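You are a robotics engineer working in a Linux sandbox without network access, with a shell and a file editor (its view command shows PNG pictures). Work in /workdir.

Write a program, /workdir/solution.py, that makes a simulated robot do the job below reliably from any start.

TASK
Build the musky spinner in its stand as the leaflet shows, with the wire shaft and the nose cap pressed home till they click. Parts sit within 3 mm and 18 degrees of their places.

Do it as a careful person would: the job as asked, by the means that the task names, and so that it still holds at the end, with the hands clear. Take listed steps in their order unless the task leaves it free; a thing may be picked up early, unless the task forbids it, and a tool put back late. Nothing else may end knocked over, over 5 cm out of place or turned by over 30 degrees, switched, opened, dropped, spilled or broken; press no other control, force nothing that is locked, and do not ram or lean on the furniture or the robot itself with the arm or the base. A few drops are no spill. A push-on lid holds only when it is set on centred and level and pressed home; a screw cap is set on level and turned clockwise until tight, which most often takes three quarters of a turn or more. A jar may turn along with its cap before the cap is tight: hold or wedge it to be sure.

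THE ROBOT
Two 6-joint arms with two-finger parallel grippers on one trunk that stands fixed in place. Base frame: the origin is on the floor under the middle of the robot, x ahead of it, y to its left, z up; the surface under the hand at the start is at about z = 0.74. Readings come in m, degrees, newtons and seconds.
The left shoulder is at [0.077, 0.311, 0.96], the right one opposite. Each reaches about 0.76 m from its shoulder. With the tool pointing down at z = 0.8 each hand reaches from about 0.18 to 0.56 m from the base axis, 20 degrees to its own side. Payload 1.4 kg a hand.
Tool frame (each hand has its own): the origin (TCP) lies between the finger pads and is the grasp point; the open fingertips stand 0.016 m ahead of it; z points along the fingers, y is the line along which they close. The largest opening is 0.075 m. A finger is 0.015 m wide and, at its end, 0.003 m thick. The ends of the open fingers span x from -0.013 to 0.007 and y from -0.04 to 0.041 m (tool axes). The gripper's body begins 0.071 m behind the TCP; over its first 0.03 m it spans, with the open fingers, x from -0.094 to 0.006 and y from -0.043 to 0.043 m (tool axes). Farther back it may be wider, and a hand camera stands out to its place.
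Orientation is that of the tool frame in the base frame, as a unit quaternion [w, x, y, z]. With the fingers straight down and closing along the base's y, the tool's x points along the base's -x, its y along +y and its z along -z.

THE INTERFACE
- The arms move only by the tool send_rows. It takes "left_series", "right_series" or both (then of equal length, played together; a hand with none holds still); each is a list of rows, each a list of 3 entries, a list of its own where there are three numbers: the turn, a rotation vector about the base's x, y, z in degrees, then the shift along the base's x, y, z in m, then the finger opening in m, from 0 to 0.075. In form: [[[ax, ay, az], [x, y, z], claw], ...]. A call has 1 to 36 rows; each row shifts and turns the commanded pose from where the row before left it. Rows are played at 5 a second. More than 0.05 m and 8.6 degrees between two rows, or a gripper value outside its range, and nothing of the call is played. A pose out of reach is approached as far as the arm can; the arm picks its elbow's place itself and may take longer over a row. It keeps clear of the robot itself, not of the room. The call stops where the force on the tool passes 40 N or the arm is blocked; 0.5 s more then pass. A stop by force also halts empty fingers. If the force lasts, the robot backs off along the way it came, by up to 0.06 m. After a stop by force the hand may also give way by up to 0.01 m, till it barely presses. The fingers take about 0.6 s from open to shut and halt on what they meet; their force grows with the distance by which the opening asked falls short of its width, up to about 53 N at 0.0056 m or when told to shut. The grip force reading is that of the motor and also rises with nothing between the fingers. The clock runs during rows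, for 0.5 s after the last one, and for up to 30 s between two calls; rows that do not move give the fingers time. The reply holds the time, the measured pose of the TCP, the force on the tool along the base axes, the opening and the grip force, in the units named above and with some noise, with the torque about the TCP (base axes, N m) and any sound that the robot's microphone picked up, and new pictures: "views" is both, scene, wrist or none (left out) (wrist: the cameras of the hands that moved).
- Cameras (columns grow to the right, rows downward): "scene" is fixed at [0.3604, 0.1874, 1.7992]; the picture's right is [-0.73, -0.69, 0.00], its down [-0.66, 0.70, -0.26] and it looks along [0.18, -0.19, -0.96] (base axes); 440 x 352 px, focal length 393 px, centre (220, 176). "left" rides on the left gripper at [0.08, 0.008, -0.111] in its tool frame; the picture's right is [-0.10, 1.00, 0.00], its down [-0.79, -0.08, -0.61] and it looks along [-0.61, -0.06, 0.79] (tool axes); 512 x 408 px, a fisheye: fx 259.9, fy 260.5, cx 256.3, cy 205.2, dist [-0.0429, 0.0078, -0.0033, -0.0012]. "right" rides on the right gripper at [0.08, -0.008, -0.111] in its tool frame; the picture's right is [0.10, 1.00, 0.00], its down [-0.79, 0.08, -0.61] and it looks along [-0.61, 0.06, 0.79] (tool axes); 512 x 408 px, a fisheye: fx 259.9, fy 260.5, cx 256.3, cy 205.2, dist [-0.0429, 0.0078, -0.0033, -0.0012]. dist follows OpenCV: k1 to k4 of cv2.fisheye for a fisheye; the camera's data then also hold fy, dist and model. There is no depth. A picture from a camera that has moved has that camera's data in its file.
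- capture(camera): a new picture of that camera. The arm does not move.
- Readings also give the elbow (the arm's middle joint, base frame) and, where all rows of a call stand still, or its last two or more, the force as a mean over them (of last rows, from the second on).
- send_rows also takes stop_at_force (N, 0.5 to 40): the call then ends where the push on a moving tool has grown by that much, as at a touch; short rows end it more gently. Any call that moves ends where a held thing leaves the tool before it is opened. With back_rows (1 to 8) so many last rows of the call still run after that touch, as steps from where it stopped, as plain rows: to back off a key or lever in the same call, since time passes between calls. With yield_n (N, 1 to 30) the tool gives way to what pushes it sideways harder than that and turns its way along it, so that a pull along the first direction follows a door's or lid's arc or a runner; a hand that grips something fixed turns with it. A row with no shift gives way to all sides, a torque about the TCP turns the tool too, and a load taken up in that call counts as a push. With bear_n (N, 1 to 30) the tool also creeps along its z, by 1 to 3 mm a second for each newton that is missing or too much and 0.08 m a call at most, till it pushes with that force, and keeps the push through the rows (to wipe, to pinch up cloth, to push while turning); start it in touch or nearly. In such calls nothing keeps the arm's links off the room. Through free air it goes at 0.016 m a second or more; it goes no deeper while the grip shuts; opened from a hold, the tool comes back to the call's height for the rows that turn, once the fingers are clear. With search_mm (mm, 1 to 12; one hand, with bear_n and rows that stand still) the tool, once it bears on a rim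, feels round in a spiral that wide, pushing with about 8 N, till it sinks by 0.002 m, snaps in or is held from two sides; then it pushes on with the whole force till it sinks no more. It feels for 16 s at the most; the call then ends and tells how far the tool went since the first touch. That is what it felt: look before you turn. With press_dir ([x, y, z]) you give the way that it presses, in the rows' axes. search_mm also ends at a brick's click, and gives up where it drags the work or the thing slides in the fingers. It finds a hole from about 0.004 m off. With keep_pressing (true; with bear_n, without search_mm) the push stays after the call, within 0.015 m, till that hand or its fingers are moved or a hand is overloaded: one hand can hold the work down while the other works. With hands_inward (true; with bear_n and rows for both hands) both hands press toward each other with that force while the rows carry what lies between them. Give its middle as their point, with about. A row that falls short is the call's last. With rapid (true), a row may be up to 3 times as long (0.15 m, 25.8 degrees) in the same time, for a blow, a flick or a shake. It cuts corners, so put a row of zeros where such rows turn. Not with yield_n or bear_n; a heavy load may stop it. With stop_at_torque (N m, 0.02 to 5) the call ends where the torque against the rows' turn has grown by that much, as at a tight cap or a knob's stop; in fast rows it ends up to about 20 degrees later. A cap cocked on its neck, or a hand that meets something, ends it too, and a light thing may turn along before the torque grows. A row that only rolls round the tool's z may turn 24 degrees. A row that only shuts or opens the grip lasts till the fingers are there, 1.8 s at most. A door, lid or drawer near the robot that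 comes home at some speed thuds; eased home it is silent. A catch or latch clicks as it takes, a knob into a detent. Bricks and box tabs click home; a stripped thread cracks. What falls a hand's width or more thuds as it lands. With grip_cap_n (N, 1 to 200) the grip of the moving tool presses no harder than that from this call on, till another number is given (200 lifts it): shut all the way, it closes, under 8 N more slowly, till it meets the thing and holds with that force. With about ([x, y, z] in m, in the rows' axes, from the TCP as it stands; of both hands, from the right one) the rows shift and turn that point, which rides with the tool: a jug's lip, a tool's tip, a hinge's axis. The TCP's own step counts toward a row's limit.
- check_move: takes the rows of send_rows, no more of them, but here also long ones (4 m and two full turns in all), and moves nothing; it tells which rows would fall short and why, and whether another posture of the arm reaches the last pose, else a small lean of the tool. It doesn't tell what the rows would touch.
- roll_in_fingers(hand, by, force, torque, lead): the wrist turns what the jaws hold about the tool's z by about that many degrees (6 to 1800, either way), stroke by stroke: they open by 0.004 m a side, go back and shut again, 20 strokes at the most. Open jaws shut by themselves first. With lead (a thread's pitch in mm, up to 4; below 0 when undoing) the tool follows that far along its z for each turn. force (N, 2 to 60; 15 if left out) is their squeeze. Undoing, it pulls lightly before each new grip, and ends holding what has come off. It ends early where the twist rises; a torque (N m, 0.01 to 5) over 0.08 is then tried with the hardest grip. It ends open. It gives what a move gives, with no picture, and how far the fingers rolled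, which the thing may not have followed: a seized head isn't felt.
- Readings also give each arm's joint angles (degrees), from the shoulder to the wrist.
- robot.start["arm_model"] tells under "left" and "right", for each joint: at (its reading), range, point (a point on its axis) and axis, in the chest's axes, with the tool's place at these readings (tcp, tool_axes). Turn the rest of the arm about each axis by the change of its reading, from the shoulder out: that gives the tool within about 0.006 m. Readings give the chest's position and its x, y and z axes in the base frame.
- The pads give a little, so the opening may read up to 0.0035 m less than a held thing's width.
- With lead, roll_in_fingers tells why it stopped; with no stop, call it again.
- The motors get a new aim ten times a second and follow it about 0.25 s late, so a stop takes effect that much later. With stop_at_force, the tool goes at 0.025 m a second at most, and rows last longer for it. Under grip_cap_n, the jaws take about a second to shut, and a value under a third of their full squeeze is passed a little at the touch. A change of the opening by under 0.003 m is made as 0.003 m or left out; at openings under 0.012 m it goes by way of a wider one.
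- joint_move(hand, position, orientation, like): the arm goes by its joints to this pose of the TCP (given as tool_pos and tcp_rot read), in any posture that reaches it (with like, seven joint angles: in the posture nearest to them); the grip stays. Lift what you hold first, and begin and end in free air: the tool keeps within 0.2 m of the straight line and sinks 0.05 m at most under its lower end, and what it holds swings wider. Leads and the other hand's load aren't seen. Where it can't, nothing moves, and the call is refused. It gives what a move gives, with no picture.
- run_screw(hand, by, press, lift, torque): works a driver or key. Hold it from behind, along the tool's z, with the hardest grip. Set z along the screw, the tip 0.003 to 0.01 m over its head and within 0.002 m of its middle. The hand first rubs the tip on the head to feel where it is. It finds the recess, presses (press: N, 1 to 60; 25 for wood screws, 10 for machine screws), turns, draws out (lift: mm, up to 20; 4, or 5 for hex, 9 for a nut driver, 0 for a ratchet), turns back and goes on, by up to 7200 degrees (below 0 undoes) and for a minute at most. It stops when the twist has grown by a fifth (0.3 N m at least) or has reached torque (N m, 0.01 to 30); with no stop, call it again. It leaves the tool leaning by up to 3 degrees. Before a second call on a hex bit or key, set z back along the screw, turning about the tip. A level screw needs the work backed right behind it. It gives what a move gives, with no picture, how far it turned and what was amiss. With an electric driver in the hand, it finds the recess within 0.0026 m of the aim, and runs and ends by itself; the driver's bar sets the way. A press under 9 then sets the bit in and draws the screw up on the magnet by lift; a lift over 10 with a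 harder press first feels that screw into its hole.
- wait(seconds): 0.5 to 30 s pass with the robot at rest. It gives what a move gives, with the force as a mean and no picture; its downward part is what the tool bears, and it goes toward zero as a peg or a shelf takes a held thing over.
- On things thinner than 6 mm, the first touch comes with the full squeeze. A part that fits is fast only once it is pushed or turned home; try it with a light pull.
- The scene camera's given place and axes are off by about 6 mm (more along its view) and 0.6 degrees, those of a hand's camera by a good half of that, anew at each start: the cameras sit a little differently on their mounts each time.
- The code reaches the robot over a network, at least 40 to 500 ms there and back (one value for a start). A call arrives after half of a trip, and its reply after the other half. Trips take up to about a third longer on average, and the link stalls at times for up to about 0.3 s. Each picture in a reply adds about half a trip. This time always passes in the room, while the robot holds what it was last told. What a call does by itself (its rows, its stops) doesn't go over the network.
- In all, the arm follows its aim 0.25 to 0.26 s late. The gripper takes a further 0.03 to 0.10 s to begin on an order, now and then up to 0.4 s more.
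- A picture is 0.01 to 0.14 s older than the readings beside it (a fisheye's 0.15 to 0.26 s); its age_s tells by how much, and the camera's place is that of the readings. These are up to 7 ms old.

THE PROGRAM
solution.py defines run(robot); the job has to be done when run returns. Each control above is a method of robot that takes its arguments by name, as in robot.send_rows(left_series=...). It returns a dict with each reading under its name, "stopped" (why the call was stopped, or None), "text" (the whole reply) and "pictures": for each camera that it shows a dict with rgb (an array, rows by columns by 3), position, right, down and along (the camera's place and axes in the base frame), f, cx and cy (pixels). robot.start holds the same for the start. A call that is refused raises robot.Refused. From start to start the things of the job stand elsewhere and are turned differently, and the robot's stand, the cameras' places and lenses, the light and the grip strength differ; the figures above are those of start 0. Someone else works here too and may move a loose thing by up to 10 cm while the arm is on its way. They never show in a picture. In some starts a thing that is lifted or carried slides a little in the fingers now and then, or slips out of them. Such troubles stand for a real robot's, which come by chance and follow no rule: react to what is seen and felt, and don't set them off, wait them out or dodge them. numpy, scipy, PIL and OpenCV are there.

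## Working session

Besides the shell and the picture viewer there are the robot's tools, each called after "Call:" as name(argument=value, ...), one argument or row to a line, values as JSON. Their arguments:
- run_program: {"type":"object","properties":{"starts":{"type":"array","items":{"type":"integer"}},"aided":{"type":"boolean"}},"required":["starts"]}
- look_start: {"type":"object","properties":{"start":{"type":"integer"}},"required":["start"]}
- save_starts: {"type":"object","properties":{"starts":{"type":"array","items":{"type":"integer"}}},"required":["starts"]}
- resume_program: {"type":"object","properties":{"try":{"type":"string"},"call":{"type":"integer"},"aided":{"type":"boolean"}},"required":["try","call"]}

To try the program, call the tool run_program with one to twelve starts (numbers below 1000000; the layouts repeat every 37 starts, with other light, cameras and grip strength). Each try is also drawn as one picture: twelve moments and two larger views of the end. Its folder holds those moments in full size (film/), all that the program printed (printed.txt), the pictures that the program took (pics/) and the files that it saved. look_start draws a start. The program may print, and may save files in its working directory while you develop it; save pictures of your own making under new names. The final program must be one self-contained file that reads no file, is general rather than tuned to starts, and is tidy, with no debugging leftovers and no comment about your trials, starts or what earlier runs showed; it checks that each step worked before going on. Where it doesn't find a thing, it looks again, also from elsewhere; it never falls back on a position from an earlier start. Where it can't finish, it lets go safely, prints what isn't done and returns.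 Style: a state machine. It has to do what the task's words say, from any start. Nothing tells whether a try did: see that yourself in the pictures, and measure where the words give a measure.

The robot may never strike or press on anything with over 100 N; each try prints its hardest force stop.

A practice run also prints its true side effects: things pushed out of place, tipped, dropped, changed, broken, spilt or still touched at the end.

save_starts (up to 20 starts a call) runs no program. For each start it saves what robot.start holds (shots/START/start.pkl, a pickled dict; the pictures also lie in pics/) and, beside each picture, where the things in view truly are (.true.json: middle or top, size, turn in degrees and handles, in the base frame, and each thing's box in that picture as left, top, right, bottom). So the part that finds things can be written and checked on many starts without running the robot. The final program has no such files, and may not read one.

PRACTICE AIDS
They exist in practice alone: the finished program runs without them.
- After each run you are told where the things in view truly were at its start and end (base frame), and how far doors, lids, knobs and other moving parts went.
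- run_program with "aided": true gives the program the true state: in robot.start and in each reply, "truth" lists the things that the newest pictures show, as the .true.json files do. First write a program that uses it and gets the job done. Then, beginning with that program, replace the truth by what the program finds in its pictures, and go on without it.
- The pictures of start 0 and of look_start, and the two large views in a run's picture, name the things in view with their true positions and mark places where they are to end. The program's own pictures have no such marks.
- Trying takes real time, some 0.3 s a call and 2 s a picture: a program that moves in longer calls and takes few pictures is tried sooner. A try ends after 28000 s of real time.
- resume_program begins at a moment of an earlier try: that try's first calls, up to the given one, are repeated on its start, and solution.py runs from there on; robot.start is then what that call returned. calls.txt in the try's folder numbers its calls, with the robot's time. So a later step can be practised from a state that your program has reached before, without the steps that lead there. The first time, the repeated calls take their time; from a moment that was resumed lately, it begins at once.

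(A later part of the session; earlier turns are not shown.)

```bash
cd /workdir && cat src/d_hand.py
```

```text
# ---------------------------------------------------------------- one arm

class Trouble(Exception):
    """A step did not work out; the state machine decides what to try next."""


class Shortfall(Trouble):
    """An arm could not follow its rows, and has ended elsewhere."""


class Hand:
    """An arm with its gripper and camera. Poses are true ones, in the frame of the board."""
    # Errors between readings and truth: joint zeros, place of the shoulder, tool, sag, gear play.
    USUAL = np.concatenate([np.zeros(10), [-0.7 * DEG], np.zeros(7), np.radians([.04, .05, .25, -.11, -.03, -.035])])
    SPREAD = np.concatenate([np.radians([4, 1, 1, 3, 3, 3]), [.04, .04, .003], np.radians([.5, .5, .01]),
                             [.0007] * 3, np.radians([.15] * 3), np.radians([.02, .03, .15, .03, .02, .02])])
    PLAY = 0.125 * DEG
    FRICTION = np.radians([.1, .24, .14, .14, .06, .05])
    STIFFNESS = np.array([80.0, 80.0, 80.0, 10.0, 10.0, 10.0])

    def __init__(self, robot, name):
        self.robot, self.name = robot, name
        self.side = 1 if name == 'left' else -1
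        self.chain = Chain(self.side)
        self.origin = np.zeros(3)
        self.errors, self.drift = self.USUAL.copy(), pose()
        self.q, self.play = None, np.zeros(6)
        self.load, self.way = np.zeros(6), np.zeros(6)
        self.read(robot.start)
        self.aim, self.claw = self.q.copy(), 0.075
        self.mount = inverse(self.chain.forward(self.q)) @ self.camera_as_read(robot.start['pictures'][name])
        self.held, self.burden, self.clicked = None, 0.0, False

    @staticmethod
    def camera_as_read(picture):
        U, _, V = np.linalg.svd(np.array([picture['right'], picture['down'], picture['along']], float).T)
        return pose(picture['position'], U @ V)

    def read(self, reply):
        """Takes the joint angles from a reply, sharpened by the finer readings of the tool's pose."""
        w, x, y, z = reply[self.name + '_tcp_rot']
        tool = pose(reply[self.name + '_tool_pos'], Rotation.from_quat([x, y, z, w]).as_matrix())
        q = np.radians(np.delete(reply[self.name + '_joint angles'], 2))
        T, J = self.chain.jacobian(q)
        weight = np.repeat([5.0, 0.7], 3)
        q = q + np.linalg.lstsq(np.vstack([J * weight[:, None], np.eye(6)]),
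                                np.append(difference(tool, T) * weight, np.zeros(6)), rcond=None)[0]
        self.pass_through(q)
        self.opening = reply[self.name + '_opening']
        self.force = np.array(reply[self.name + '_wrist_force'])

    def pass_through(self, q):
        if self.q is not None:
            self.play = np.clip(self.play + (q - self.q) / self.PLAY, -1, 1)
        self.q = q

    # -- from readings to truth and back

    def bent(self, q, play, errors):
        """The true joint angles at these readings."""
        T, points, axes = self.chain.links(q)
        masses = np.array([1.5, 1.0, 0.45, 0.4, 0.6])
        centres = np.vstack([(points[1:5] + points[2:]) / 2, apply(T, [-0.04, 0, -0.09])])
        outward = cross(axes[1], UP)
        torque = [9.81 * masses[j - 1:] @ ((centres[j - 1:] - points[j]) @ outward) for j in (1, 2, 3)]
        true = q + errors[:6]
        true[1:4] += errors[18:21] * torque
        true[[0, 4, 5]] += errors[21:] * play[[0, 4, 5]]
        return true

    def base(self, errors):
        shoulder = self.chain.points[0]
        return self.drift @ nudged(pose(shoulder - self.origin), errors[6:12]) @ pose(-shoulder)

    def tool_at(self, q, play=None, errors=None):
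        errors = self.errors if errors is None else errors
        true = self.bent(q, self.play if play is None else play, errors)
        return self.base(errors) @ self.chain.forward(true) @ nudged(pose(), errors[12:18])

    @property
    def T(self):
        return self.tool_at(self.q)

    @property
    def pads(self):
        return apply(self.T, PAD)

    @property
    def shoulder(self):
        return apply(self.base(self.errors), self.chain.points[0])

    def bearing(self, point):
        return yaw_of(point - self.shoulder)

    def span(self, points):
        """The level distance of points from the shoulder."""
        return np.linalg.norm((points - self.shoulder)[..., :2], axis=-1)

    def solve(self, T, near=None, slack=0.0):
        """The readings at which the tool is truly at T, or None."""
        goal = inverse(self.base(self.errors)) @ T @ inverse(nudged(pose(), self.errors[12:18]))
        true = self.chain.solve(goal, None if near is None else near + self.errors[:6], slack)
        if true is None:
            return None
        q = true - self.errors[:6]
        q = q + true - self.bent(q, self.play, self.errors)
        room = 3 * DEG + slack
        return q if ((q > Chain.LOW - room) & (q < Chain.HIGH + room)).all() else None

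    def calibrate(self, misses, rounds=3):
        """Fits the errors so that misses(errors), in standard deviations, become small."""
        for _ in range(rounds):
            r = misses(self.errors)
            J = np.array([misses(self.errors + 1e-3 * d) - r for d in np.diag(self.SPREAD)]).T / 1e-3
            x, dx = (self.errors - self.USUAL) / self.SPREAD, np.zeros(len(self.SPREAD))
            for k in range(5):
                w = 1 / (1 + ((r + J @ dx) / 2.5) ** 2) if k else np.ones(len(r))
                dx = -np.linalg.solve(J.T @ (J * w[:, None]) + np.eye(len(x)), J.T @ (w * r) + x)
            self.errors = self.errors + dx * self.SPREAD

    # -- moving

    def give(self, force, q):
        """How far the joints' aims have to lead for the pads to exert this force."""
        T, J = self.chain.jacobian(q + self.errors[:6])
        return J.T @ np.append(force, cross(T[:3, :3] @ PAD, force)) / self.STIFFNESS

    def lead(self, q):
        """How far the aims lead the joints there, for their load, their friction and what the hand carries."""
        return self.load + self.way * self.FRICTION + self.give(self.burden * UP, q)

    def play_rows(self, aims, hold=0, picture=False, **options):
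        """Leads the joints' aims through these angles, a row each, and reads where the arm has got to."""
        poses = [self.chain.forward(q) for q in [self.aim] + list(aims)]
        places = np.round([T[:3, 3] - poses[0][:3, 3] for T in poses], 4)
        rows = [[np.degrees(difference(b, a)[3:]).tolist(), step.tolist(), float(self.claw)]
                for a, b, step in zip(poses, poses[1:], np.diff(places, axis=0))]
        rows += [[[0, 0, 0], [0, 0, 0], float(self.claw)]] * max(hold, 3 * picture)
        lag = self.lead(self.q) - self.way * self.FRICTION
        for aim in aims[:-2]:
            self.pass_through(np.clip(self.q, aim - lag - self.FRICTION, aim - lag + self.FRICTION))
        for first in range(0, len(rows), 36):
            views = 'wrist' if picture and first + 36 >= len(rows) else 'none'
            try:
                reply = self.robot.send_rows(**{self.name + '_series': rows[first:first + 36]}, views=views, **options)
            except self.robot.Refused as refusal:
                reply = dict(self.robot.wait(seconds=0.5), stopped=str(refusal))
            self.clicked |= re.search('heard:.*(snap|click)', reply['text']) is not None
            if reply['stopped'] or 'out of reach' in reply['text']:
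                self.read(self.robot.wait(seconds=0.5))
                self.aim, self.load = self.q, -self.give(self.burden * UP, self.q)
                raise Trouble(reply['stopped']) if reply['stopped'] else Shortfall(f'the {self.name} arm falls short')
        self.read(reply)
        self.aim = aims[-1] if len(aims) else self.aim
        return reply

    def drive(self, path, free=True, **options):
        """Makes the joints follow a path. free: the tool touches nothing, so where they end tells their load."""
        start, aims = self.q, []
        for last, q in zip([start] + path, path):
            self.way = np.clip(self.way + (q - last) / (0.25 * DEG), -1, 1)
            aims.append(q + self.lead(q))
        reply = self.play_rows(aims, **options)
        if free:
            trust = 0.9 if np.abs(self.q - start).max() > 5 * DEG else 0.55
            self.load = self.load + trust * (self.aim - self.q - self.lead(self.q))
            if np.abs(self.load).max() > 3 * DEG and not self.burden:
                self.aim, self.load = self.q + self.way * self.FRICTION, np.zeros(6)
        return reply

    def bear(self, weight):
        """Takes up a weight that rests in the fingers, or gives it back to its support, without moving it."""
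        change, self.burden = self.give((weight - self.burden) * UP, self.q), weight
        if change.any():
            self.play_rows([self.aim + change * share for share in np.linspace(0.1, 1, 10)], hold=2)

    def follow(self, corners, speed=0.03, **options):
        """Goes through joint angles on straight lines of the joints, easing in and out of each."""
        path, last = [], self.q
        for q in corners:
            mid = self.chain.forward((last + q) / 2)
            span = np.abs(difference(self.chain.forward(q), mid)) + np.abs(difference(mid, self.chain.forward(last)))
            n = math.ceil(max(np.linalg.norm(span[:3]) / speed, np.linalg.norm(span[3:]) / (5 * DEG),
                              np.abs(q - last).max() / (6 * DEG), 0.5) + 1)
            s = np.arange(1, n + 1) / n
            path += [last + (q - last) * t for t in s - 0.25 * np.sin(2 * math.pi * s) / (2 * math.pi)]
            last = q
        return self.drive(path, **options)

    def line(self, T, step):
        """Joint angles along the straight way of the tool to T."""
        start = self.T
        d = difference(T, start)
        n = math.ceil(max(np.linalg.norm(d[:3]) / step, np.linalg.norm(d[3:]) / (3 * DEG), 1e-3))
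        path = [self.q]
        for k in range(1, n + 1):
            path.append(self.solve(nudged(start, d * k / n), path[-1], slack=3 * DEG))
            if path[-1] is None:
                raise Trouble(f'the {self.name} arm cannot reach')
        return path[1:]

    def glide(self, T, step=0.006, **options):
        return self.drive(self.line(T, step), **options)

    def settle(self, T, within=1 * MM, tries=3):
        """Goes to T, and corrects till the pads are that near to their place."""
        for _ in range(tries):
            self.glide(T, 0.003)
            if np.linalg.norm(self.pads - apply(T, PAD)) < within:
                break

    def sway(self, shifts):
        """Leads the aim through shifts from where it is, and tells where the pads are then."""
        rest, J = self.aim, self.chain.jacobian(self.aim)[1]
        self.play_rows([rest + np.linalg.solve(J, np.append(d, [0, 0, 0])) for d in shifts], hold=2)
        return self.pads

    def stir(self, radius):
        """Leads the aim twice round a level circle, and back to its middle."""
        self.sway([yawed(k * 50 * DEG) @ [radius, 0, 0] for k in range(15)] + [np.zeros(3)])

    def grip(self, opening, force=200, **options):
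        self.claw = float(np.clip(opening, 0, 0.075))
        return self.play_rows([], hold=3, grip_cap_n=force, **options)

    # -- seeing

    def view(self, reply=None):
        """The hand camera's picture from a reply, or a new one, at the pose that the readings give."""
        if reply is None or self.name not in reply['pictures']:
            reply = self.robot.capture(camera=self.name)
        view = View(reply['pictures'][self.name], self.T @ self.mount)
        view.hand, view.q, view.play, view.tool = self, self.q, self.play, self.T
        view.own = [Body(gripper(self.opening), self.T, weight=0)]
        return view

    def find_mount(self):
        """Places the camera on the gripper by the outlines of the open fingers."""
        picture, fits = self.robot.capture(camera=self.name)['pictures'][self.name], []
        for nearer in np.arange(-12, 13, 3) * MM:
            view = View(picture, backed(self.mount, -nearer), [3 * MM] * 3 + [0.25 * DEG] * 3)
            fingers = Body(gripper(self.opening), pose())
            slide(view, view, [fingers], np.zeros(3), 18)
            fit([view], [fingers], (6, 4, 3))
            view.prior, view.x = self.mount, np.linalg.solve(view.basis, difference(view.T, self.mount))
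            fit([view], [fingers], (3, 2, 1.5))
            fits.append((match(fingers), view.T))
        quality, mount = max(fits, key=lambda found: found[0])
        if quality > 0.8:
            self.mount = mount
        return quality > 0.8

    # -- room

    def bones(self, q):
        """The joints of the arm from the shoulder to the gripper, and the tool's pose."""
        T, points, _ = self.chain.links(q + self.errors[:6])
        base = self.base(self.errors)
        return apply(base, points[1:]), base @ T

    def camera_box(self):
        return apply(self.mount, [0, 0, -0.01])

    def hull(self, opening):
        """Points on the gripper and its camera, in the tool's frame."""
        finger = np.vstack([p.skin for p in FINGER_PIECES]) + [0, opening / 2, 0]
        ball = self.camera_box() + 0.018 * unit([d for d in itertools.product((-1, 0, 1), repeat=3) if any(d)])
        return np.vstack([finger, finger * [1, -1, 1], ball] + [p.skin for p in HAND_PIECES])

    def cloud(self, q=None, opening=None):
        """Points on the whole arm, for the other one to keep clear of."""
        joints, T = self.bones(self.q if q is None else q)
        spine = np.vstack([np.linspace(a, b, 7) for a, b in zip(joints, joints[1:])])
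        flesh = spine[:, None] + LIMB * np.vstack([np.eye(3), -np.eye(3)])
        return np.vstack([flesh.reshape(-1, 3), apply(T, self.hull(self.opening if opening is None else opening))])


class Room:
    """Distances between one arm and a cloud of points, the ground and what stands round the board."""
    LEVERS = np.array([.55, .55, .45, .27, .2, .14])

    def __init__(self, hand, points, opening, cargo=None, floor=-1.0):
        self.hand, self.points, self.opening, self.cargo, self.floor = hand, points, opening, cargo, floor
        self.hull, self.to_robot = hand.hull(opening), inverse(hand.base(hand.errors))

    def of_tool(self, T, ease=0.0):
        """ease: so much is added to the distances of the fingertips, which are placed more exactly."""
        local = apply(inverse(T), self.points)
        local = local[(np.abs(local - [0, 0, -0.06]) < [0.14, 0.11, 0.125]).all(1)]
        gaps = [0.05]
        if len(local):
            folded = np.column_stack([local[:, 0], np.abs(local[:, 1]) - self.opening / 2, local[:, 2]])
            gaps += [piece.distance(folded).min() + ease * share for piece, share in zip(FINGER_PIECES, (1, 1, 0.5))]
            gaps += [piece.distance(local).min() for piece in HAND_PIECES]
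            gaps.append(np.linalg.norm(local - self.hand.camera_box(), axis=1).min() - 0.018)
        X = apply(T, self.hull) + UP * ease * (self.hull[:, 2:] > -0.012)
        if self.cargo is not None:
            load = apply(T, self.cargo)
            near = self.points[((self.points > load.min(0) - 0.03) & (self.points < load.max(0) + 0.03)).all(1)]
            if len(near):
                gaps.append(cKDTree(load).query(near)[0].min() - 2 * MM)
            X = np.vstack([X, load])
        gaps.append((X[:, 2] - np.maximum(ground(X), self.floor)).min())
        gaps.append(TRUNK.distance(apply(self.to_robot, X)).min())
        return min(gaps + [zone.distance(X).min() for zone in KEEP_OUT])

    def of_arm(self, q, ease=0.0):
        joints, T = self.hand.bones(q)
        gap = min(self.of_tool(T, ease), joints[:, 2].min() - 0.05)
        high = self.points[self.points[:, 2] > joints[:, 2].min() - 0.1]
        if len(high):
            for a, b in zip(joints, joints[1:]):
                t = np.clip((high - a) @ (b - a) / ((b - a) @ (b - a)), 0, 1)
                gap = min(gap, np.linalg.norm(high - a - t[:, None] * (b - a), axis=1).min() - LIMB)
        return gap

    def passable(self, a, b, margins, most):
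        """Whether the straight line of the joints from a to b keeps clear; the margins hold at its ends."""
        length = np.abs(b - a) @ self.LEVERS
        s = 0.0
        while s < length:
            needed = min(most, margins[0] + 4 * most * s, margins[1] + 4 * most * (length - s))
            gap = self.of_arm(a + (b - a) * s / length)
            if gap < needed:
                return False
            s += max(gap, 0.012)
        return True

    def route(self, goal):
        """Corners of a clear way of the joints to the goal, with as wide a berth as can be had; or None."""
        hand = self.hand
        nodes = [hand.q, goal]
        for q, (up, back) in itertools.product(nodes[:2], ((.04, 0), (.1, 0), (0, .06), (.06, .1), (.16, .12))):
            T = hand.tool_at(q)
            nodes.append(hand.solve(shifted(T, up * UP - back * unit((T[:3, 3] - hand.shoulder) * [1, 1, 0])), q))
        nodes += [hand.solve(backed(hand.tool_at(q), 0.07), q) for q in nodes[:2]]
        for swing, posture in itertools.product((-15, 10, 35), ((-5, 105, 45), (15, 70, 20), (-25, 110, 40))):
            nodes.append(np.radians([swing, *posture, 90, 0]))
        nodes = [q for q in nodes if q is not None]
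        margins = [self.of_arm(q) - 2 * MM for q in nodes]
        return self.shortest(nodes, margins, 0.022) or self.shortest(nodes, margins, 0.01)

    def shortest(self, nodes, margins, most):
        """The shortest clear way from the first node to the second."""
        def length(a, b):
            return np.linalg.norm((nodes[a] - nodes[b]) * self.LEVERS)

        queue, done = [(0.0, 0.0, [0])], set()
        while queue:
            _, cost, way = heapq.heappop(queue)
            here = way[-1]
            if here in done or (len(way) > 1 and not self.passable(
                    nodes[way[-2]], nodes[here], (margins[way[-2]], margins[here]), most)):
                continue
            if here == 1:
                return [nodes[k] for k in way[1:]]
            done.add(here)
            for k in range(1, len(nodes)):
                if k not in done and (k == 1 or margins[k] > most / 2):
                    further = cost + length(here, k) + 0.03
                    heapq.heappush(queue, (further + length(k, 1), further, way + [k]))
        return None
```

```bash
cd /workdir && cat src/e_bench.py
```

```text
# ---------------------------------------------------------------- what is where

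# Places to look at, mirrored for the right hand, and from how many sides.
ON_BOARD = ((-0.09, 0.19, 1), (0.09, 0.22, 2), (0.11, 0.03, 2), (-0.07, 0.03, 1))
OFF_BOARD = ((-0.2, 0.08, 2), (-0.17, 0.26, 1), (0.0, 0.3, 2), (0.19, 0.25, 2), (0.2, 0.08, 2))


def coloured(view, colour):
    """Which pixels have that colour; None for the greys, which only their outlines tell from the ground."""
    r, g, b = cv2.split(view.image + 6)
    tests = {'red': lambda: (r > 2 * g) & (r > 1.8 * b) & (g < 1.45 * b) & (r > 40),
             'green': lambda: (g > 1.3 * r) & (g > 1.5 * b) & (g > 35),
             'purple': lambda: (b > 1.5 * g) & (r > 1.15 * g) & (b > 35),
             'orange': lambda: (r > 1.55 * g) & (g > 1.45 * b) & (r > 40),
             'brass': lambda: (r > 1.05 * g) & (r < 1.55 * g) & (g > 1.7 * b) & (r > 40)}
    return tests[colour]() if colour in tests else None


def colour_spots(view):
    """Directions, in the camera's frame, of the red, green and purple spots of a picture."""
    spots = {}
    for colour in ('red', 'green', 'purple'):
        _, _, stats, centres = cv2.connectedComponentsWithStats(coloured(view, colour).astype(np.uint8))
        spots[colour] = np.vstack([view.directions(centres[1:][stats[1:, 4] >= 8]), [0, 0, -1]])
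    return spots


def spot_misses(view, camera):
    """For each coloured part of the kit: how far the nearest spot of its colour is from where it should show."""
    misses = []
    for design in (GREEN, FIRST_RED, SECOND_RED, BULLET, SHAFT):
        away = view.spots[design.pieces[0].colour] - unit(apply(inverse(camera), design.seat + UP * design.height / 2))
        misses.append(away[np.argmin((away * away).sum(1))])
    return np.array(misses)


def resting(design, place, R):
    """The pose of a part that rests, turned like that, with the middle of its coloured portion over a place."""
    middle = R @ design.mark.mean(0) * [1, 1, 0]
    return pose(np.append(place[:2], float(ground(place)) - (design.points @ R[2]).min()) - middle, R)


def middle_of(design, T):
    return apply(T, design.mark.mean(0))


def skin_of(pieces, T):
    return apply(T, np.vstack([piece.skin for piece in pieces]))


class Bench:
    """The two hands and all that they know of the things on the table."""

    def __init__(self, robot):
        self.robot = robot
        self.hands = [Hand(robot, 'left'), Hand(robot, 'right')]
        self.things = {d: Body(d.pieces, pose(d.seat)) for d in LEAFLET if d.seat is not None}
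        self.pegs = Body(PEGS, pose())
        self.missing = dict.fromkeys([STAND, SKIRT, LARGE_SPOON, SMALL_SPOON])
        self.views = []

    def other(self, hand):
        return self.hands[hand is self.hands[0]]

    def place(self, design, T):
        """Notes where a thing is; the stand stays upright and keeps what is built on it."""
        if design is STAND:
            T = pose([*T[:2, 3], float(ground(T[:3, 3]))])
        self.things[design] = Body(self.things[design].pieces if design in self.things else design.pieces, T)
        self.missing.pop(design, None)

    def lose(self, design, near):
        """Notes that a thing has to be looked for, and where to begin."""
        self.missing[design] = np.array([near[0], near[1], 0.01])
        if design is not STAND:
            self.things.pop(design, None)

    def scenery(self, *without):
        """The known things as bodies that stay where they are in a fit; only those on their pegs count in it."""
        return [self.pegs] + [Body(b.pieces, b.T, weight=self.seated(d)) for d, b in self.things.items()
                              if d not in without]

    def seated(self, design):
        return design.seat is not None and np.linalg.norm(self.things[design].p - design.seat) < 2 * MM

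    def obstacles(self, *without):
        return np.vstack([skin_of(b.pieces, b.T) for b in self.scenery(*without)])

    def room(self, hand, opening=None, without=(), alone=False, careful=False, cargo=True, extra=()):
        """careful: keep above all loose things, as some of them have not been found yet."""
        points = np.vstack([self.obstacles(*without), *extra])
        if not alone:
            other = self.other(hand)
            points = np.vstack([points, other.cloud()])
            if other.held:
                points = np.vstack([points, skin_of(other.held.pieces, other.T @ other.held.T)])
        load = skin_of(hand.held.pieces, hand.held.T) if hand.held and cargo else None
        return Room(hand, points, hand.opening if opening is None else opening, load, 0.065 if careful else -1.0)

    def travel(self, hand, goal, speed=0.035, without=(), **options):
        """Takes a hand to joint angles by a clear way, parking the other one if that is in the way."""
        hand.drift = pose()
        for attempt in range(2):
            room = self.room(hand, max(hand.opening, hand.claw), without, careful=bool(self.missing))
            way = room.route(goal) if room.of_arm(goal) > 2 * MM else None
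            if way:
                return hand.follow(way, speed, **options)
            if attempt == 0:
                self.park(self.other(hand))
        raise Trouble(f'no clear way for the {hand.name} hand')

    def park(self, hand):
        goal, hand.drift = np.radians([-12, -5, 100, 50, 90, 0]), pose()
        if np.abs(hand.q - goal).max() > 5 * DEG:
            way = self.room(hand, max(hand.opening, hand.claw)).route(goal)
            if way is None:
                raise Trouble(f'no clear way to park the {hand.name} hand')
            hand.follow(way, 0.04)

    # -- finding the board and the errors of the arms

    def first_look(self):
        """Pictures from poses that are high and near enough to be safe before anything is known."""
        self.views = []

        def go(hand, x, y, z, heading, pitch, roll, **options):
            s = hand.side
            q = hand.chain.solve(pose([x, 0.05 + s * y, z], tool_axes(s * heading * DEG, pitch * DEG, s * roll * DEG)))
            return hand.follow([q], 0.04, hold=2, **options)

        for hand in self.hands:
            for pitch in (65, 78, 50):
                go(hand, 0.37, 0.3 - 0.05 * hand.side, 1.05, 0, pitch, 0)
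                if hand.find_mount():
                    break
            else:
                raise Trouble(f'the {hand.name} camera does not show the fingers clearly')
        for hand in self.hands:
            for spot in ((.34, .26, .93, -40, 28, 18), (.29, .2, 1.0, -15, 3, 0), (.37, .07, .93, -12, 22, -22),
                         (.28, .03, .95, -40, 10, 0), (.35, .16, .99, 15, 12, 22), (.36, .22, .92, -5, 15, -20)):
                self.views.append(hand.view(go(hand, *spot, picture=True)))
            go(hand, 0.27, 0.38, 1.02, 0, 20, 0)

    def find_board(self):
        """Places the board, and with it both arms, by the kit's coloured parts."""
        for view in self.views:
            view.spots = colour_spots(view)

        def support(shift):
            misses = np.vstack([spot_misses(v, shifted(v.T, -shift)) for v in self.views])
            return np.exp(-0.5 * (misses ** 2).sum(1) / 0.07 ** 2).sum()

        origin = max(grid(0.24, 0.03) + [0.48, 0.05, 0.749], key=support)
        for hand in self.hands:
            hand.origin, hand.errors = origin, Hand.USUAL.copy()
            views = [v for v in self.views if v.hand is hand]

            def misses(errors):
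                return np.vstack([spot_misses(v, hand.tool_at(v.q, v.play, errors) @ hand.mount) for v in views])

            for width in (0.09, 0.05, 0.025, 0.012):
                weight = 3 / width / (1 + (misses(hand.errors) ** 2).sum(1, keepdims=True) / width ** 2)
                hand.calibrate(lambda errors: (misses(errors) * weight).ravel(), 2)
            if (np.linalg.norm(misses(hand.errors), axis=1) < 0.015).sum() < 2 * len(views):
                raise Trouble('the kit is not in sight')

    def register(self, view, shift=0.7 * MM, turn=0.15 * DEG, reaches=(3, 2, 1.5), loose=(), without=()):
        """Corrects a view's pose by the known things in it; loose bodies are fitted along with it."""
        view.tool = view.hand.tool_at(view.q, view.play)
        view.T = view.tool @ view.hand.mount
        view.own[0].T = view.tool
        view.loosen([shift] * 3 + [turn] * 3)
        known = self.scenery(*without) + [Body(board_edges(view.p), pose(), weight=0.3)]
        fit([view], known + list(loose), reaches)
        view.own[0].T = view.T @ inverse(view.hand.mount)
        view.matched = sum(b.seen[0, 1] for b in known[:-1])
        view.covariance = view.basis @ np.linalg.inv(view.information) @ view.basis.T
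        view.loosen([0] * 6)
        return view

    def refine_arms(self, reaches):
        """Fits the arms' errors to the outlines of the kit in all pictures so far."""
        for hand in self.hands:
            views = [self.register(v, 4 * MM, 1 * DEG, reaches) for v in self.views if v.hand is hand]
            views = [v for v in views if v.matched > 40]
            if len(views) < 4:
                raise Trouble('the kit does not show clearly')
            floor = np.diag([0.4 * MM] * 3 + [0.07 * DEG] * 3) ** 2
            roots = [np.linalg.cholesky(np.linalg.inv(4 * v.covariance + floor)).T for v in views]
            hand.calibrate(lambda errors: np.concatenate([
                root @ difference(hand.tool_at(v.q, v.play, errors) @ hand.mount, v.T)
                for v, root in zip(views, roots)]))
        for view in self.views:
            self.register(view)

    # -- looking

    def vantage(self, point, hands, seen_from=(), distances=(0.2, 0.26, 0.34), elevations=(50, 35, 65), dip=20,
                without=(), extra=()):
        """A hand and its joint angles for a clear view of a point, from a side not yet used.

        dip: how far under the camera's axis the point is to show. extra: more points to keep clear of."""
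        options = []
        for hand, turn, (i, distance), (j, elevation) in itertools.product(
                hands, range(-90, 91, 15), enumerate(distances), enumerate(elevations)):
            heading = hand.bearing(point) + turn * DEG
            sight = yawed(heading) @ [math.cos(elevation * DEG), 0, -math.sin(elevation * DEG)]
            apart = [angle_between(sight, s) / DEG for s in seen_from]
            sameness = max([0] + [max(60 - a, 2 * (a - 75)) for a in apart])
            options.append((abs(turn) / 60 + 0.6 * i + 0.3 * j + sameness / 12 + 4 * hand.span(point), len(options),
                            hand, heading, sight, distance, elevation))
        rooms = {hand: self.room(hand, alone=True, careful=bool(self.missing), extra=extra) for hand in hands}
        solids = self.obstacles(*without) - point
        for _, _, hand, heading, sight, distance, elevation in sorted(options):
            along = -solids @ sight
            if ((along > 0.02) & (np.linalg.norm(solids + along[:, None] * sight, axis=1) < 0.008)).sum() > 3:
                continue
            R = tool_axes(heading, (53 + dip - elevation) * DEG)
            q = hand.solve(pose(point - distance * sight - R @ hand.mount[:3, 3], R))
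            if q is not None and rooms[hand].of_arm(q) > 0.015:
                return hand, q
        return None

    def look_at(self, point, count=2, hands=None, **options):
        """Registered views of a point from different sides."""
        views = []
        for _ in range(count):
            choice = self.vantage(point, hands or [hand for hand in self.hands if not hand.held],
                                  [unit(point - v.p) for v in views], **options)
            if choice:
                hand, q = choice
                hand.claw = 0.075
                views.append(self.register(hand.view(self.travel(hand, q, picture=True)),
                                           without=options.get('without', ())))
        return views

    def scan(self, spots):
        """Views of these places of both halves of the table, so many of each."""
        views = []
        for side, (x, y, count) in itertools.product(self.hands, spots):
            views += self.look_at(np.array([x, y * side.side, 0.01]), count, None if side.held else [side],
                                  distances=(0.24, 0.3, 0.38))
        return views

    # -- finding a part

    def evidence(self, design, view):
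        """Per pixel: how much it looks like the part, and whether it shows anything but known things."""
        like = coloured(view, design.colour)
        free = np.ones(view.image.shape[:2], np.uint8)
        for body in self.scenery(design) + view.own:
            for piece in body.pieces:
                o = Outline(view, body, piece, 5.0)
                if len(o.X):
                    corners = np.round(o.polygon).astype(np.int32)
                    cv2.polylines(free, [corners], False, 0, 8)
                    if piece.kind == 'solid':
                        cv2.fillPoly(free, [corners], 0)
        if like is None:
            smooth = cv2.GaussianBlur(view.image, (0, 0), 0.6)
            slope = np.linalg.norm(np.dstack([cv2.Sobel(smooth, -1, i, 1 - i, scale=0.25) for i in (0, 1)]), axis=2)
            like = np.clip(slope / (view.grain + 0.035 * smooth.mean(2)) - 0.8, 0, 1)
            for corners in (RIM, RIM + UP * TABLE):
                cv2.polylines(free, [view.trace(corners)], True, 0, 6)
            cv2.polylines(free, [view.trace(LABEL)], True, 0, 6)
            cv2.fillPoly(free, [view.trace(LABEL)], 0)
            free *= cv2.fillPoly(np.zeros_like(free), [view.trace(FIELD)], 1)
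        return np.dstack([like * free, free]).astype(np.float32)

    def likely_places(self, design, views, count):
        """Places where the views agree that there is something like the part."""
        step = 3 * MM
        X = np.stack(np.meshgrid(np.arange(-0.18, 0.23, step), np.arange(-0.3, 0.295, step), [0.0], indexing='ij'),
                     -1)[:, :, 0]
        size = np.ptp(design.mark, axis=0)
        heights = [0.03, 0.05] if design is STAND else np.array([0.3, 0.7]) * size.min()
        total = np.zeros(X.shape[:2] + (len(heights), 2))
        for view in views:
            image = self.evidence(design, view)
            for k, height in enumerate(heights):
                X[..., 2] = ground(X) + height
                uv = view.project(X)
                nearness = np.minimum(1, 0.25 / np.linalg.norm(X - view.p, axis=2)) ** 2
                total[:, :, k] += view.sample(uv, image) * (view.inside(uv, 8) * nearness)[..., None]
        score = ((total[..., 0] / (total[..., 1] + 0.1 * len(views))) ** 2).sum(2)
        score = cv2.GaussianBlur(score, (0, 0), size.max() / 5 / step)
        places = []
        for _ in range(count):
            places.append(X.reshape(-1, 3)[score.argmax()].copy())
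            score[np.linalg.norm((X - places[-1])[..., :2], axis=2) < 0.03] = -1
        return places

    def loosened(self, design, T, shift=3 * MM, turn=6 * DEG):
        """A body for a part at about T, free in the ways in which it can differ from that."""
        pieces = self.things[design].pieces if design in self.things else design.pieces
        if not design.bladed and T[2, 2] > 0.99:
            return Body(pieces, T, [shift, shift, shift / 4, turn / 6, turn / 6, 0])
        return Body(pieces, T, [shift] * 3 + [turn, turn, turn * design.bladed], T[:3, :3])

    def best_views(self, views, point, count):
        """The views that show a point best, from different sides."""
        def worth(view):
            ray = unit(apply(inverse(view.T), [point]))
            hidden = any(np.isfinite(o.meets(ray)[0]) for o in view.own_outlines())
            return (view.inside(view.project(point), 12) and not hidden) / np.linalg.norm(point - view.p)

        worths, chosen = {v: worth(v) for v in views}, []
        while len(chosen) < count and worths and max(worths.values()) > 0:
            chosen.append(max(worths, key=worths.get))
            for v in worths:
                worths[v] *= min(1, angle_between(point - v.p, point - chosen[-1].p) / (40 * DEG))
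            del worths[chosen[-1]]
        return chosen

    def identify(self, design, views, place):
        """The part's best fit round a place, and how well it matches."""
        views = self.best_views(views, place, 4)
        others = [Body([p for p in b.pieces if np.linalg.norm(apply(b.T, p.points.mean(0)) - place) < 0.15],
                       b.T, weight=0) for b in self.scenery(design)]
        offsets, guesses = grid(0.024, 0.002), []
        if design.seat is not None and np.linalg.norm((design.seat - place)[:2]) < 0.025:
            guesses.append((1.0, pose(design.seat)))
        for tilt in design.rests:
            step = 3 if design is SHAFT else 12
            for yaw in range(0, 360, step) if tilt else range(0, 180, step) if design.bladed else [0]:
                T = resting(design, place, yawed(yaw * DEG) @ rot([tilt * DEG, 0, 0]))
                score = sweep(views[:3], Body(design.pieces, T), offsets, others)
                guesses.append((score.max(), shifted(T, offsets[score.argmax()])))
        best = (0.0, None)
        for _, T in sorted(guesses, key=lambda g: -g[0])[:3]:
            body = self.loosened(design, T, 4 * MM, 8 * DEG)
            fit(views, [body] + others, (5, 4, 3))
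            fit([copy.copy(v).loosen([0.5 * MM] * 3 + [0.1 * DEG] * 3) for v in views], [body] + others, (3, 2, 1.5))
            if match(body) > best[0]:
                best = (match(body), body)
        return best

    def search(self, design, views):
        """The part's best fit anywhere on or beside the board, and how well it matches."""
        best = (0.0, None)
        for place in self.likely_places(design, views, 5):
            best = max(best, self.identify(design, views, place), key=lambda found: found[0])
            if best[0] > 0.65:
                break
        return best

    def locate(self, design):
        """Looks for a missing thing: round its last place, then all over the board, then beside it."""
        if self.missing[design] is not None:
            self.views += self.look_at(self.missing[design], distances=(0.3, 0.26, 0.36), without=[design])
        for spots in ((), ON_BOARD, OFF_BOARD):
            self.views += self.scan(spots)
            quality, body = self.search(design, self.views)
            if 0.25 < quality < 0.7:
                self.views += self.look_at(middle_of(design, body.T), without=[design])
                quality, body = self.search(design, self.views)
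            if quality > 0.55:
                return self.place(design, body.T)
        self.views = []
        raise Trouble(f'the {design.name} is nowhere to be seen')

    def measure(self, design):
        """Places a loose thing exactly, by two close views."""
        T = self.things[design].T
        views = self.look_at(middle_of(design, T), distances=(0.17, 0.21, 0.26, 0.34), without=[design])
        body = self.loosened(design, T, 2 * MM, 5 * DEG)
        others = [Body(b.pieces, b.T, weight=0) for b in self.scenery(design)]
        fit(views, [body] + others, (5, 3))
        fit([v.loosen([0.4 * MM] * 3 + [0.08 * DEG] * 3) for v in views], [body] + others, (3, 2, 1.5))
        if match(body) < 0.55:
            self.lose(design, T[:3, 3])
            raise Trouble(f'the {design.name} is not where it was')
        self.place(design, body.T)
```

```bash
cd /workdir && cat src/f_plan.py
```

```text
# ---------------------------------------------------------------- how to hold a part and where to put it

STANDOFF, LIFT, EASE = 30 * MM, 36 * MM, 4 * MM
TANG = 18.5 * MM
TIP = STAND.height + WIRE_LENGTH


def seat_height(design):
    """The height of a part's foot over the stand's foot, once it is built in."""
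    if design is NOSE:
        return TIP - 13 * MM
    return STAND.height + sum(d.height for d in LEAFLET[:LEAFLET.index(design)])


def entry_height(design):
    """The height of a part's foot when it begins to enter."""
    return STAND.height + TANG if design is SHAFT else TIP


def hover_height(design):
    """The height of a part's foot at which all of it is well above what it goes onto."""
    return (STAND.height if design is SHAFT else TIP) - design.points[:, 2].min() + 16 * MM


def release_height(design, held):
    """How far down a part can be carried before the wire's tip comes near the palm."""
    seat = seat_height(design) + (0 if design in PRESSED else 2.5 * MM)
    along = np.arange(0, TIP - seat, 2 * MM)
    near = PALM.distance(apply(held, along[:, None] * UP)) < 6 * MM
    return TIP - along[near.argmax()] if near.any() and design is not SHAFT else seat


class Grasp:
    """A way for one hand to take a part: the tool's axes R, and the point of the part that the pads meet.

    normal: that of the blade, if one is pinched. held: the part's pose in the tool's frame once it is gripped."""

    def __init__(self, hand, R, part, point, width, normal=None):
        self.hand, self.point, self.width, self.normal = hand, point, width, normal
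        self.opening = width + (13 if normal is None else 17) * MM
        T = pose(apply(part, point) - R @ PAD, R)
        tips = apply(T, [(x, y * (self.opening / 2 + 0.002), 0.0137) for x in (-0.0045, 0.007) for y in (-1, 1)])
        self.short = max(0, (ground(tips) + 0.8 * MM - tips[:, 2]).max() / -R[2, 2])
        self.T = backed(T, self.short)
        self.approach = inverse(part) @ self.T
        self.held = self.closed(inverse(self.approach))
        self.q = self.cost = None

    def closed(self, held):
        """Where the closing fingers take a part that lies like this between them."""
        point, R = apply(held, self.point), np.eye(3)
        if self.normal is not None:
            normal = held[:3, :3] @ self.normal
            R = turn_onto(normal * np.sign(normal[1]), [0, 1, 0])
        return pose(point * [1, 0, 1], R) @ pose(-point) @ held


def body_grasps(hand, design, part, rolls):
    """Grasps across a part's bore, each with a cost."""
    for azimuth, (rank, lean), roll in itertools.product(range(0, 360, 10), enumerate(design.leans), rolls):
        R = part[:3, :3] @ tool_axes(azimuth * DEG, lean * DEG, roll * DEG)
        if R[2, 2] < -0.42 and abs(R[2, 1]) < 0.4:
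            cost = 3 * abs(R[2, 1]) + (0.25 * rank if part[2, 2] > 0.7 else abs(lean - 85) / 30)
            yield cost, Grasp(hand, R, part, UP * design.pinch_height, design.width)


def blade_grasps(hand, design, part):
    """Grasps of the blades of a lying spoon, which stand on edge, each with a cost."""
    for blade in design.pieces[1:]:
        middle = blade.points.mean(0)
        along, _, normal = np.linalg.svd(blade.points - middle)[2]
        heading = yaw_of(part[:3, :3] @ along)
        for shift, turn, pitch, roll in itertools.product((0, -0.007, 0.007), (0, -18, 18, 180, 162, 198),
                                                          (0, 15, 28, 38, 46, 52, 58), (0, -15, 15, -30, 30, 180)):
            R = tool_axes(heading + turn * DEG, pitch * DEG, roll * DEG)
            askew = math.acos(min(1, abs(R[:, 1] @ part[:3, :3] @ normal))) / DEG
            if askew < 38 and (roll < 180 or pitch < 40):
                yield (1 + (askew / 15) ** 2 + abs(shift) / 0.01 + pitch / 60,
                       Grasp(hand, R, part, middle + shift * along + 2 * MM * part[2, :3], 1.5 * MM, normal))


class Planner:
    """Chooses grasps and places that the arms can reach without touching anything."""

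    def __init__(self, bench):
        self.bench = bench
        self.spoon_yaw = None

    def grasps(self, design, part, suits=None):
        """Clear grasps of a part at that pose, the best first.

        suits gives a further cost for building the part in, or None; without it any grasp will do."""
        options = []
        for hand in self.bench.hands:
            if hand.span(part[:3, 3]) < 0.78:
                options += body_grasps(hand, design, part, (0,) if suits else (0, 180))
                if not suits and design.bladed and part[2, 2] < 0.7:
                    options += blade_grasps(hand, design, part)
        queue = [(cost, k, grasp) for k, (cost, grasp) in enumerate(options)
                 if grasp.short < 2.6 * MM and grasp.hand.span(apply(grasp.T, [-0.044, 0, -0.167])) < 0.63]
        heapq.heapify(queue)
        itself = [skin_of(self.bench.things[design].pieces, part)]
        room = functools.cache(lambda hand, opening: self.bench.room(hand, opening, [design], alone=True, extra=itself))
        while queue:
            cost, k, grasp = heapq.heappop(queue)
            if grasp.cost is not None:
                yield grasp
                continue
            reached = grasp.q is not None
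            further = (suits(grasp) if suits else 0) if reached else self.reach(grasp, room(grasp.hand, grasp.opening))
            if further is not None:
                grasp.cost = cost + further if reached else None
                heapq.heappush(queue, (cost + further, k, grasp))

    @staticmethod
    def reach(grasp, room):
        """Sets the joint angles just short of a grasp; gives a cost for posture and narrow gaps, or None."""
        hand, q = grasp.hand, grasp.hand.solve(grasp.T)
        if q is None or min(room.of_tool(backed(grasp.T, s), EASE) for s in (0.008, 0.018)) < 4.5 * MM:
            return None
        ready = hand.solve(backed(grasp.T, STANDOFF), q)
        if ready is None or hand.solve(shifted(grasp.T, LIFT * UP), q) is None:
            return None
        gaps = np.array([room.of_arm(q, EASE), room.of_arm(ready)]) / MM
        if gaps[0] < 4.5 or gaps[1] < 8:
            return None
        grasp.q = ready
        return hand.chain.strain(q) + 0.5 * q[1] ** 2 + np.maximum(0, [9, 16] - gaps) @ [0.25, 0.12]

    # -- at the stand

    def yaws(self, design):
        """The turns about the wire that suit a part, each with a cost: the spoons hang in line, left to right."""
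        if design is LARGE_SPOON:
            return [((side + off) * DEG, abs(off) / 20) for side in (90, -90) for off in (0, -6, 6, -12, 12)]
        if design is SMALL_SPOON:
            along = math.pi / 2 if self.spoon_yaw is None else self.spoon_yaw
            return [(along + side + off * DEG, abs(off) / 4) for side in (0, math.pi) for off in (0, -5, 5)]
        return [(a * DEG, 0) for a in range(0, 360, 10)]

    def turn_at_stand(self, design, hand, held):
        """The best turn about the wire for a held part, and its cost; None if it cannot be built in like that."""
        place, lowest = self.bench.things[STAND].p, release_height(design, held)
        options = []
        for yaw, extra in self.yaws(design):
            poses = [pose(place + UP * z, yawed(yaw)) @ inverse(held) for z in (hover_height(design), lowest)]
            swerve = abs(wrap(yaw_of(poses[0][:3, 2] + poses[0][:3, 0]) - hand.bearing(place)))
            if swerve < 80 * DEG:
                options.append((extra + swerve ** 2, yaw, poses))
        room = self.bench.room(hand, design.width + 13 * MM, [design, STAND], alone=True, cargo=False,
                               extra=[STAND.pieces[1].skin + place])
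        for cost, yaw, poses in sorted(options, key=lambda option: option[0]):
            postures = [hand.solve(T) for T in poses]
            if all(q is not None for q in postures) and room.of_arm(postures[1]) > 8 * MM:
                return yaw, cost + max(hand.chain.strain(q) for q in postures) + (lowest - seat_height(design)) / 0.1
        return None

    def building_grasp(self, design, part):
        """The best grasp with which a part at that pose can be built in, or None."""
        def suits(grasp):
            turn = self.turn_at_stand(design, grasp.hand, grasp.held)
            return turn and turn[1]

        return next(self.grasps(design, part, suits), None)

    def post(self, watcher, point, facing, elevations, swept):
        """Joint angles from which a hand sees a point closely while the other one works there, or None.

        facing: the heading of the working hand. swept: the points that it passes through."""
        room = self.bench.room(watcher, 0.075, alone=True, extra=swept)
        options = []
        for turn, distance, (rank, elevation), aside in itertools.product(
                range(45, 140, 10), (0.19, 0.215, 0.25, 0.3), enumerate(elevations), (0, -20, 20)):
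            cost = abs(turn - 103) / 20 + distance / 0.03 + 0.4 * rank + abs(aside) / 40
            options.append((cost, facing - watcher.side * turn * DEG, distance, elevation * DEG, aside * DEG))
        for _, heading, distance, elevation, aside in sorted(options):
            sight = yawed(heading) @ [math.cos(elevation), 0, -math.sin(elevation)]
            R = tool_axes(heading + aside, (56 if aside else 50) * DEG - elevation)
            T = pose(point - distance * sight - R @ watcher.mount[:3, 3], R)
            q = watcher.solve(T) if room.of_tool(T) > 0.014 else None
            if q is not None and room.of_arm(q) > 0.014:
                return q
        return None

    # -- setting things elsewhere

    def awkwardness(self, places):
        """How far places of the stand lie outside the range in which both arms work well."""
        spans = np.array([hand.span(places) for hand in self.bench.hands])
        return np.maximum(spans - 0.5, 0.4 - spans).max(0)

    def clearance(self, places, *without):
        """The level distance from places to the nearest thing."""
        return cKDTree(self.bench.obstacles(*without)[:, :2]).query(np.asarray(places)[..., :2])[0]

    def stand_place(self):
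        """Where the stand should be, preferring places that are free of loose parts."""
        places = np.array([(x, y, 0) for x in range(-112, 100, 8) for y in range(-56, 57, 8)]) * MM
        places = places[self.clearance(places, STAND, SKIRT, LARGE_SPOON, SMALL_SPOON) > 0.066]
        cost = (self.awkwardness(places) + 0.025 * (self.clearance(places, STAND) < 0.07)
                + 0.05 * np.linalg.norm(places - self.bench.things[STAND].p, axis=1))
        return places[cost.argmin()]

    def free_places(self, design, near, hands, reserved=None):
        """Roomy places on the board within easy reach, the best first."""
        places = np.array([(x, y, 0) for x in range(-135, 136, 15) for y in range(-240, 241, 15)]) * MM
        gaps = self.clearance(places, design)
        if reserved is not None:
            gaps = np.minimum(gaps, np.linalg.norm(places - reserved, axis=1) - 0.06)
        spans = np.min([np.abs(hand.span(places) - 0.42) for hand in hands], 0)
        cost = spans / 0.1 + np.linalg.norm(places - near, axis=1) / 0.5 - np.minimum(gaps, 0.07) / 0.02
        cost[gaps < 0.038] = np.inf
        chosen = []
        while len(chosen) < 6 and np.isfinite(cost.min()):
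            chosen.append(places[cost.argmin()])
            cost[np.linalg.norm(places - chosen[-1], axis=1) < 0.04] = np.inf
        return chosen

    def can_set_down(self, design, grasp, T):
        postures = [grasp.hand.solve(T)]
        if postures[0] is None:
            return False
        postures += [grasp.hand.solve(P, postures[0]) for P in (backed(T, STANDOFF), shifted(T, LIFT * UP))]
        room = self.bench.room(grasp.hand, grasp.opening, [design], alone=True, cargo=False)
        return all(q is not None and room.of_arm(q, EASE) > 4.5 * MM for q in postures)

    def shift(self, design, places, good=lambda part: True):
        """A grasp of a thing and the tool's pose that sets it down at one of the places so that it is good."""
        part = self.bench.things[design].T
        grasps = list(itertools.islice(self.grasps(design, part), 16))
        tilt = min(design.rests, key=lambda a: abs(a * DEG - angle_between(part[:3, 2], UP)))
        if tilt == 0:
            level = yawed(yaw_of(part[:3, 0]))
        else:
            axis = unit(part[:3, 2] * [1, 1, 0]) * math.sin(tilt * DEG) + UP * math.cos(tilt * DEG)
            level = turn_onto(part[:3, 2], axis) @ part[:3, :3]
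        options = []
        for (rank, place), turn in itertools.product(enumerate(places), range(-180, 180, 20)):
            target = resting(design, place, yawed(turn * DEG) @ level)
            outward = min(self.bench.hands, key=lambda hand: hand.span(place)).bearing(place)
            askew = abs(wrap(yaw_of(target[:3, 2]) - outward)) if tilt else 0
            options.append((askew + 0.3 * rank + abs(turn) / 200, len(options), target))
        for _, _, target in sorted(options):
            grasp = next((g for g in grasps if self.can_set_down(design, g, target @ inverse(g.held))), None)
            if grasp and good(target):
                return grasp, target @ inverse(grasp.held)
        if not grasps or design is STAND:
            raise Trouble(f'the {design.name} cannot be taken')
        return grasps[0], self.drop_off(design, grasps[0], grasps[0].held)

    def drop_off(self, design, grasp, held):
        """The tool's pose that lets a part go just over a free place, however it sits in the fingers."""
        hand = grasp.hand
        points = np.vstack([hand.hull(grasp.opening), apply(held, design.points)])
        for place, pitch, turn in itertools.product(self.free_places(design, grasp.T[:3, 3], [hand]),
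                                                    (40, 20, 0), (0, 40, -40)):
            R = tool_axes(hand.bearing(place) + turn * DEG, pitch * DEG)
            T = pose(place - R @ PAD * [1, 1, 0] + UP * (5 * MM - (points @ R[2]).min()), R)
            if self.can_set_down(design, grasp, T):
                return T
        raise Trouble(f'there is no room to put the {design.name} down')
```

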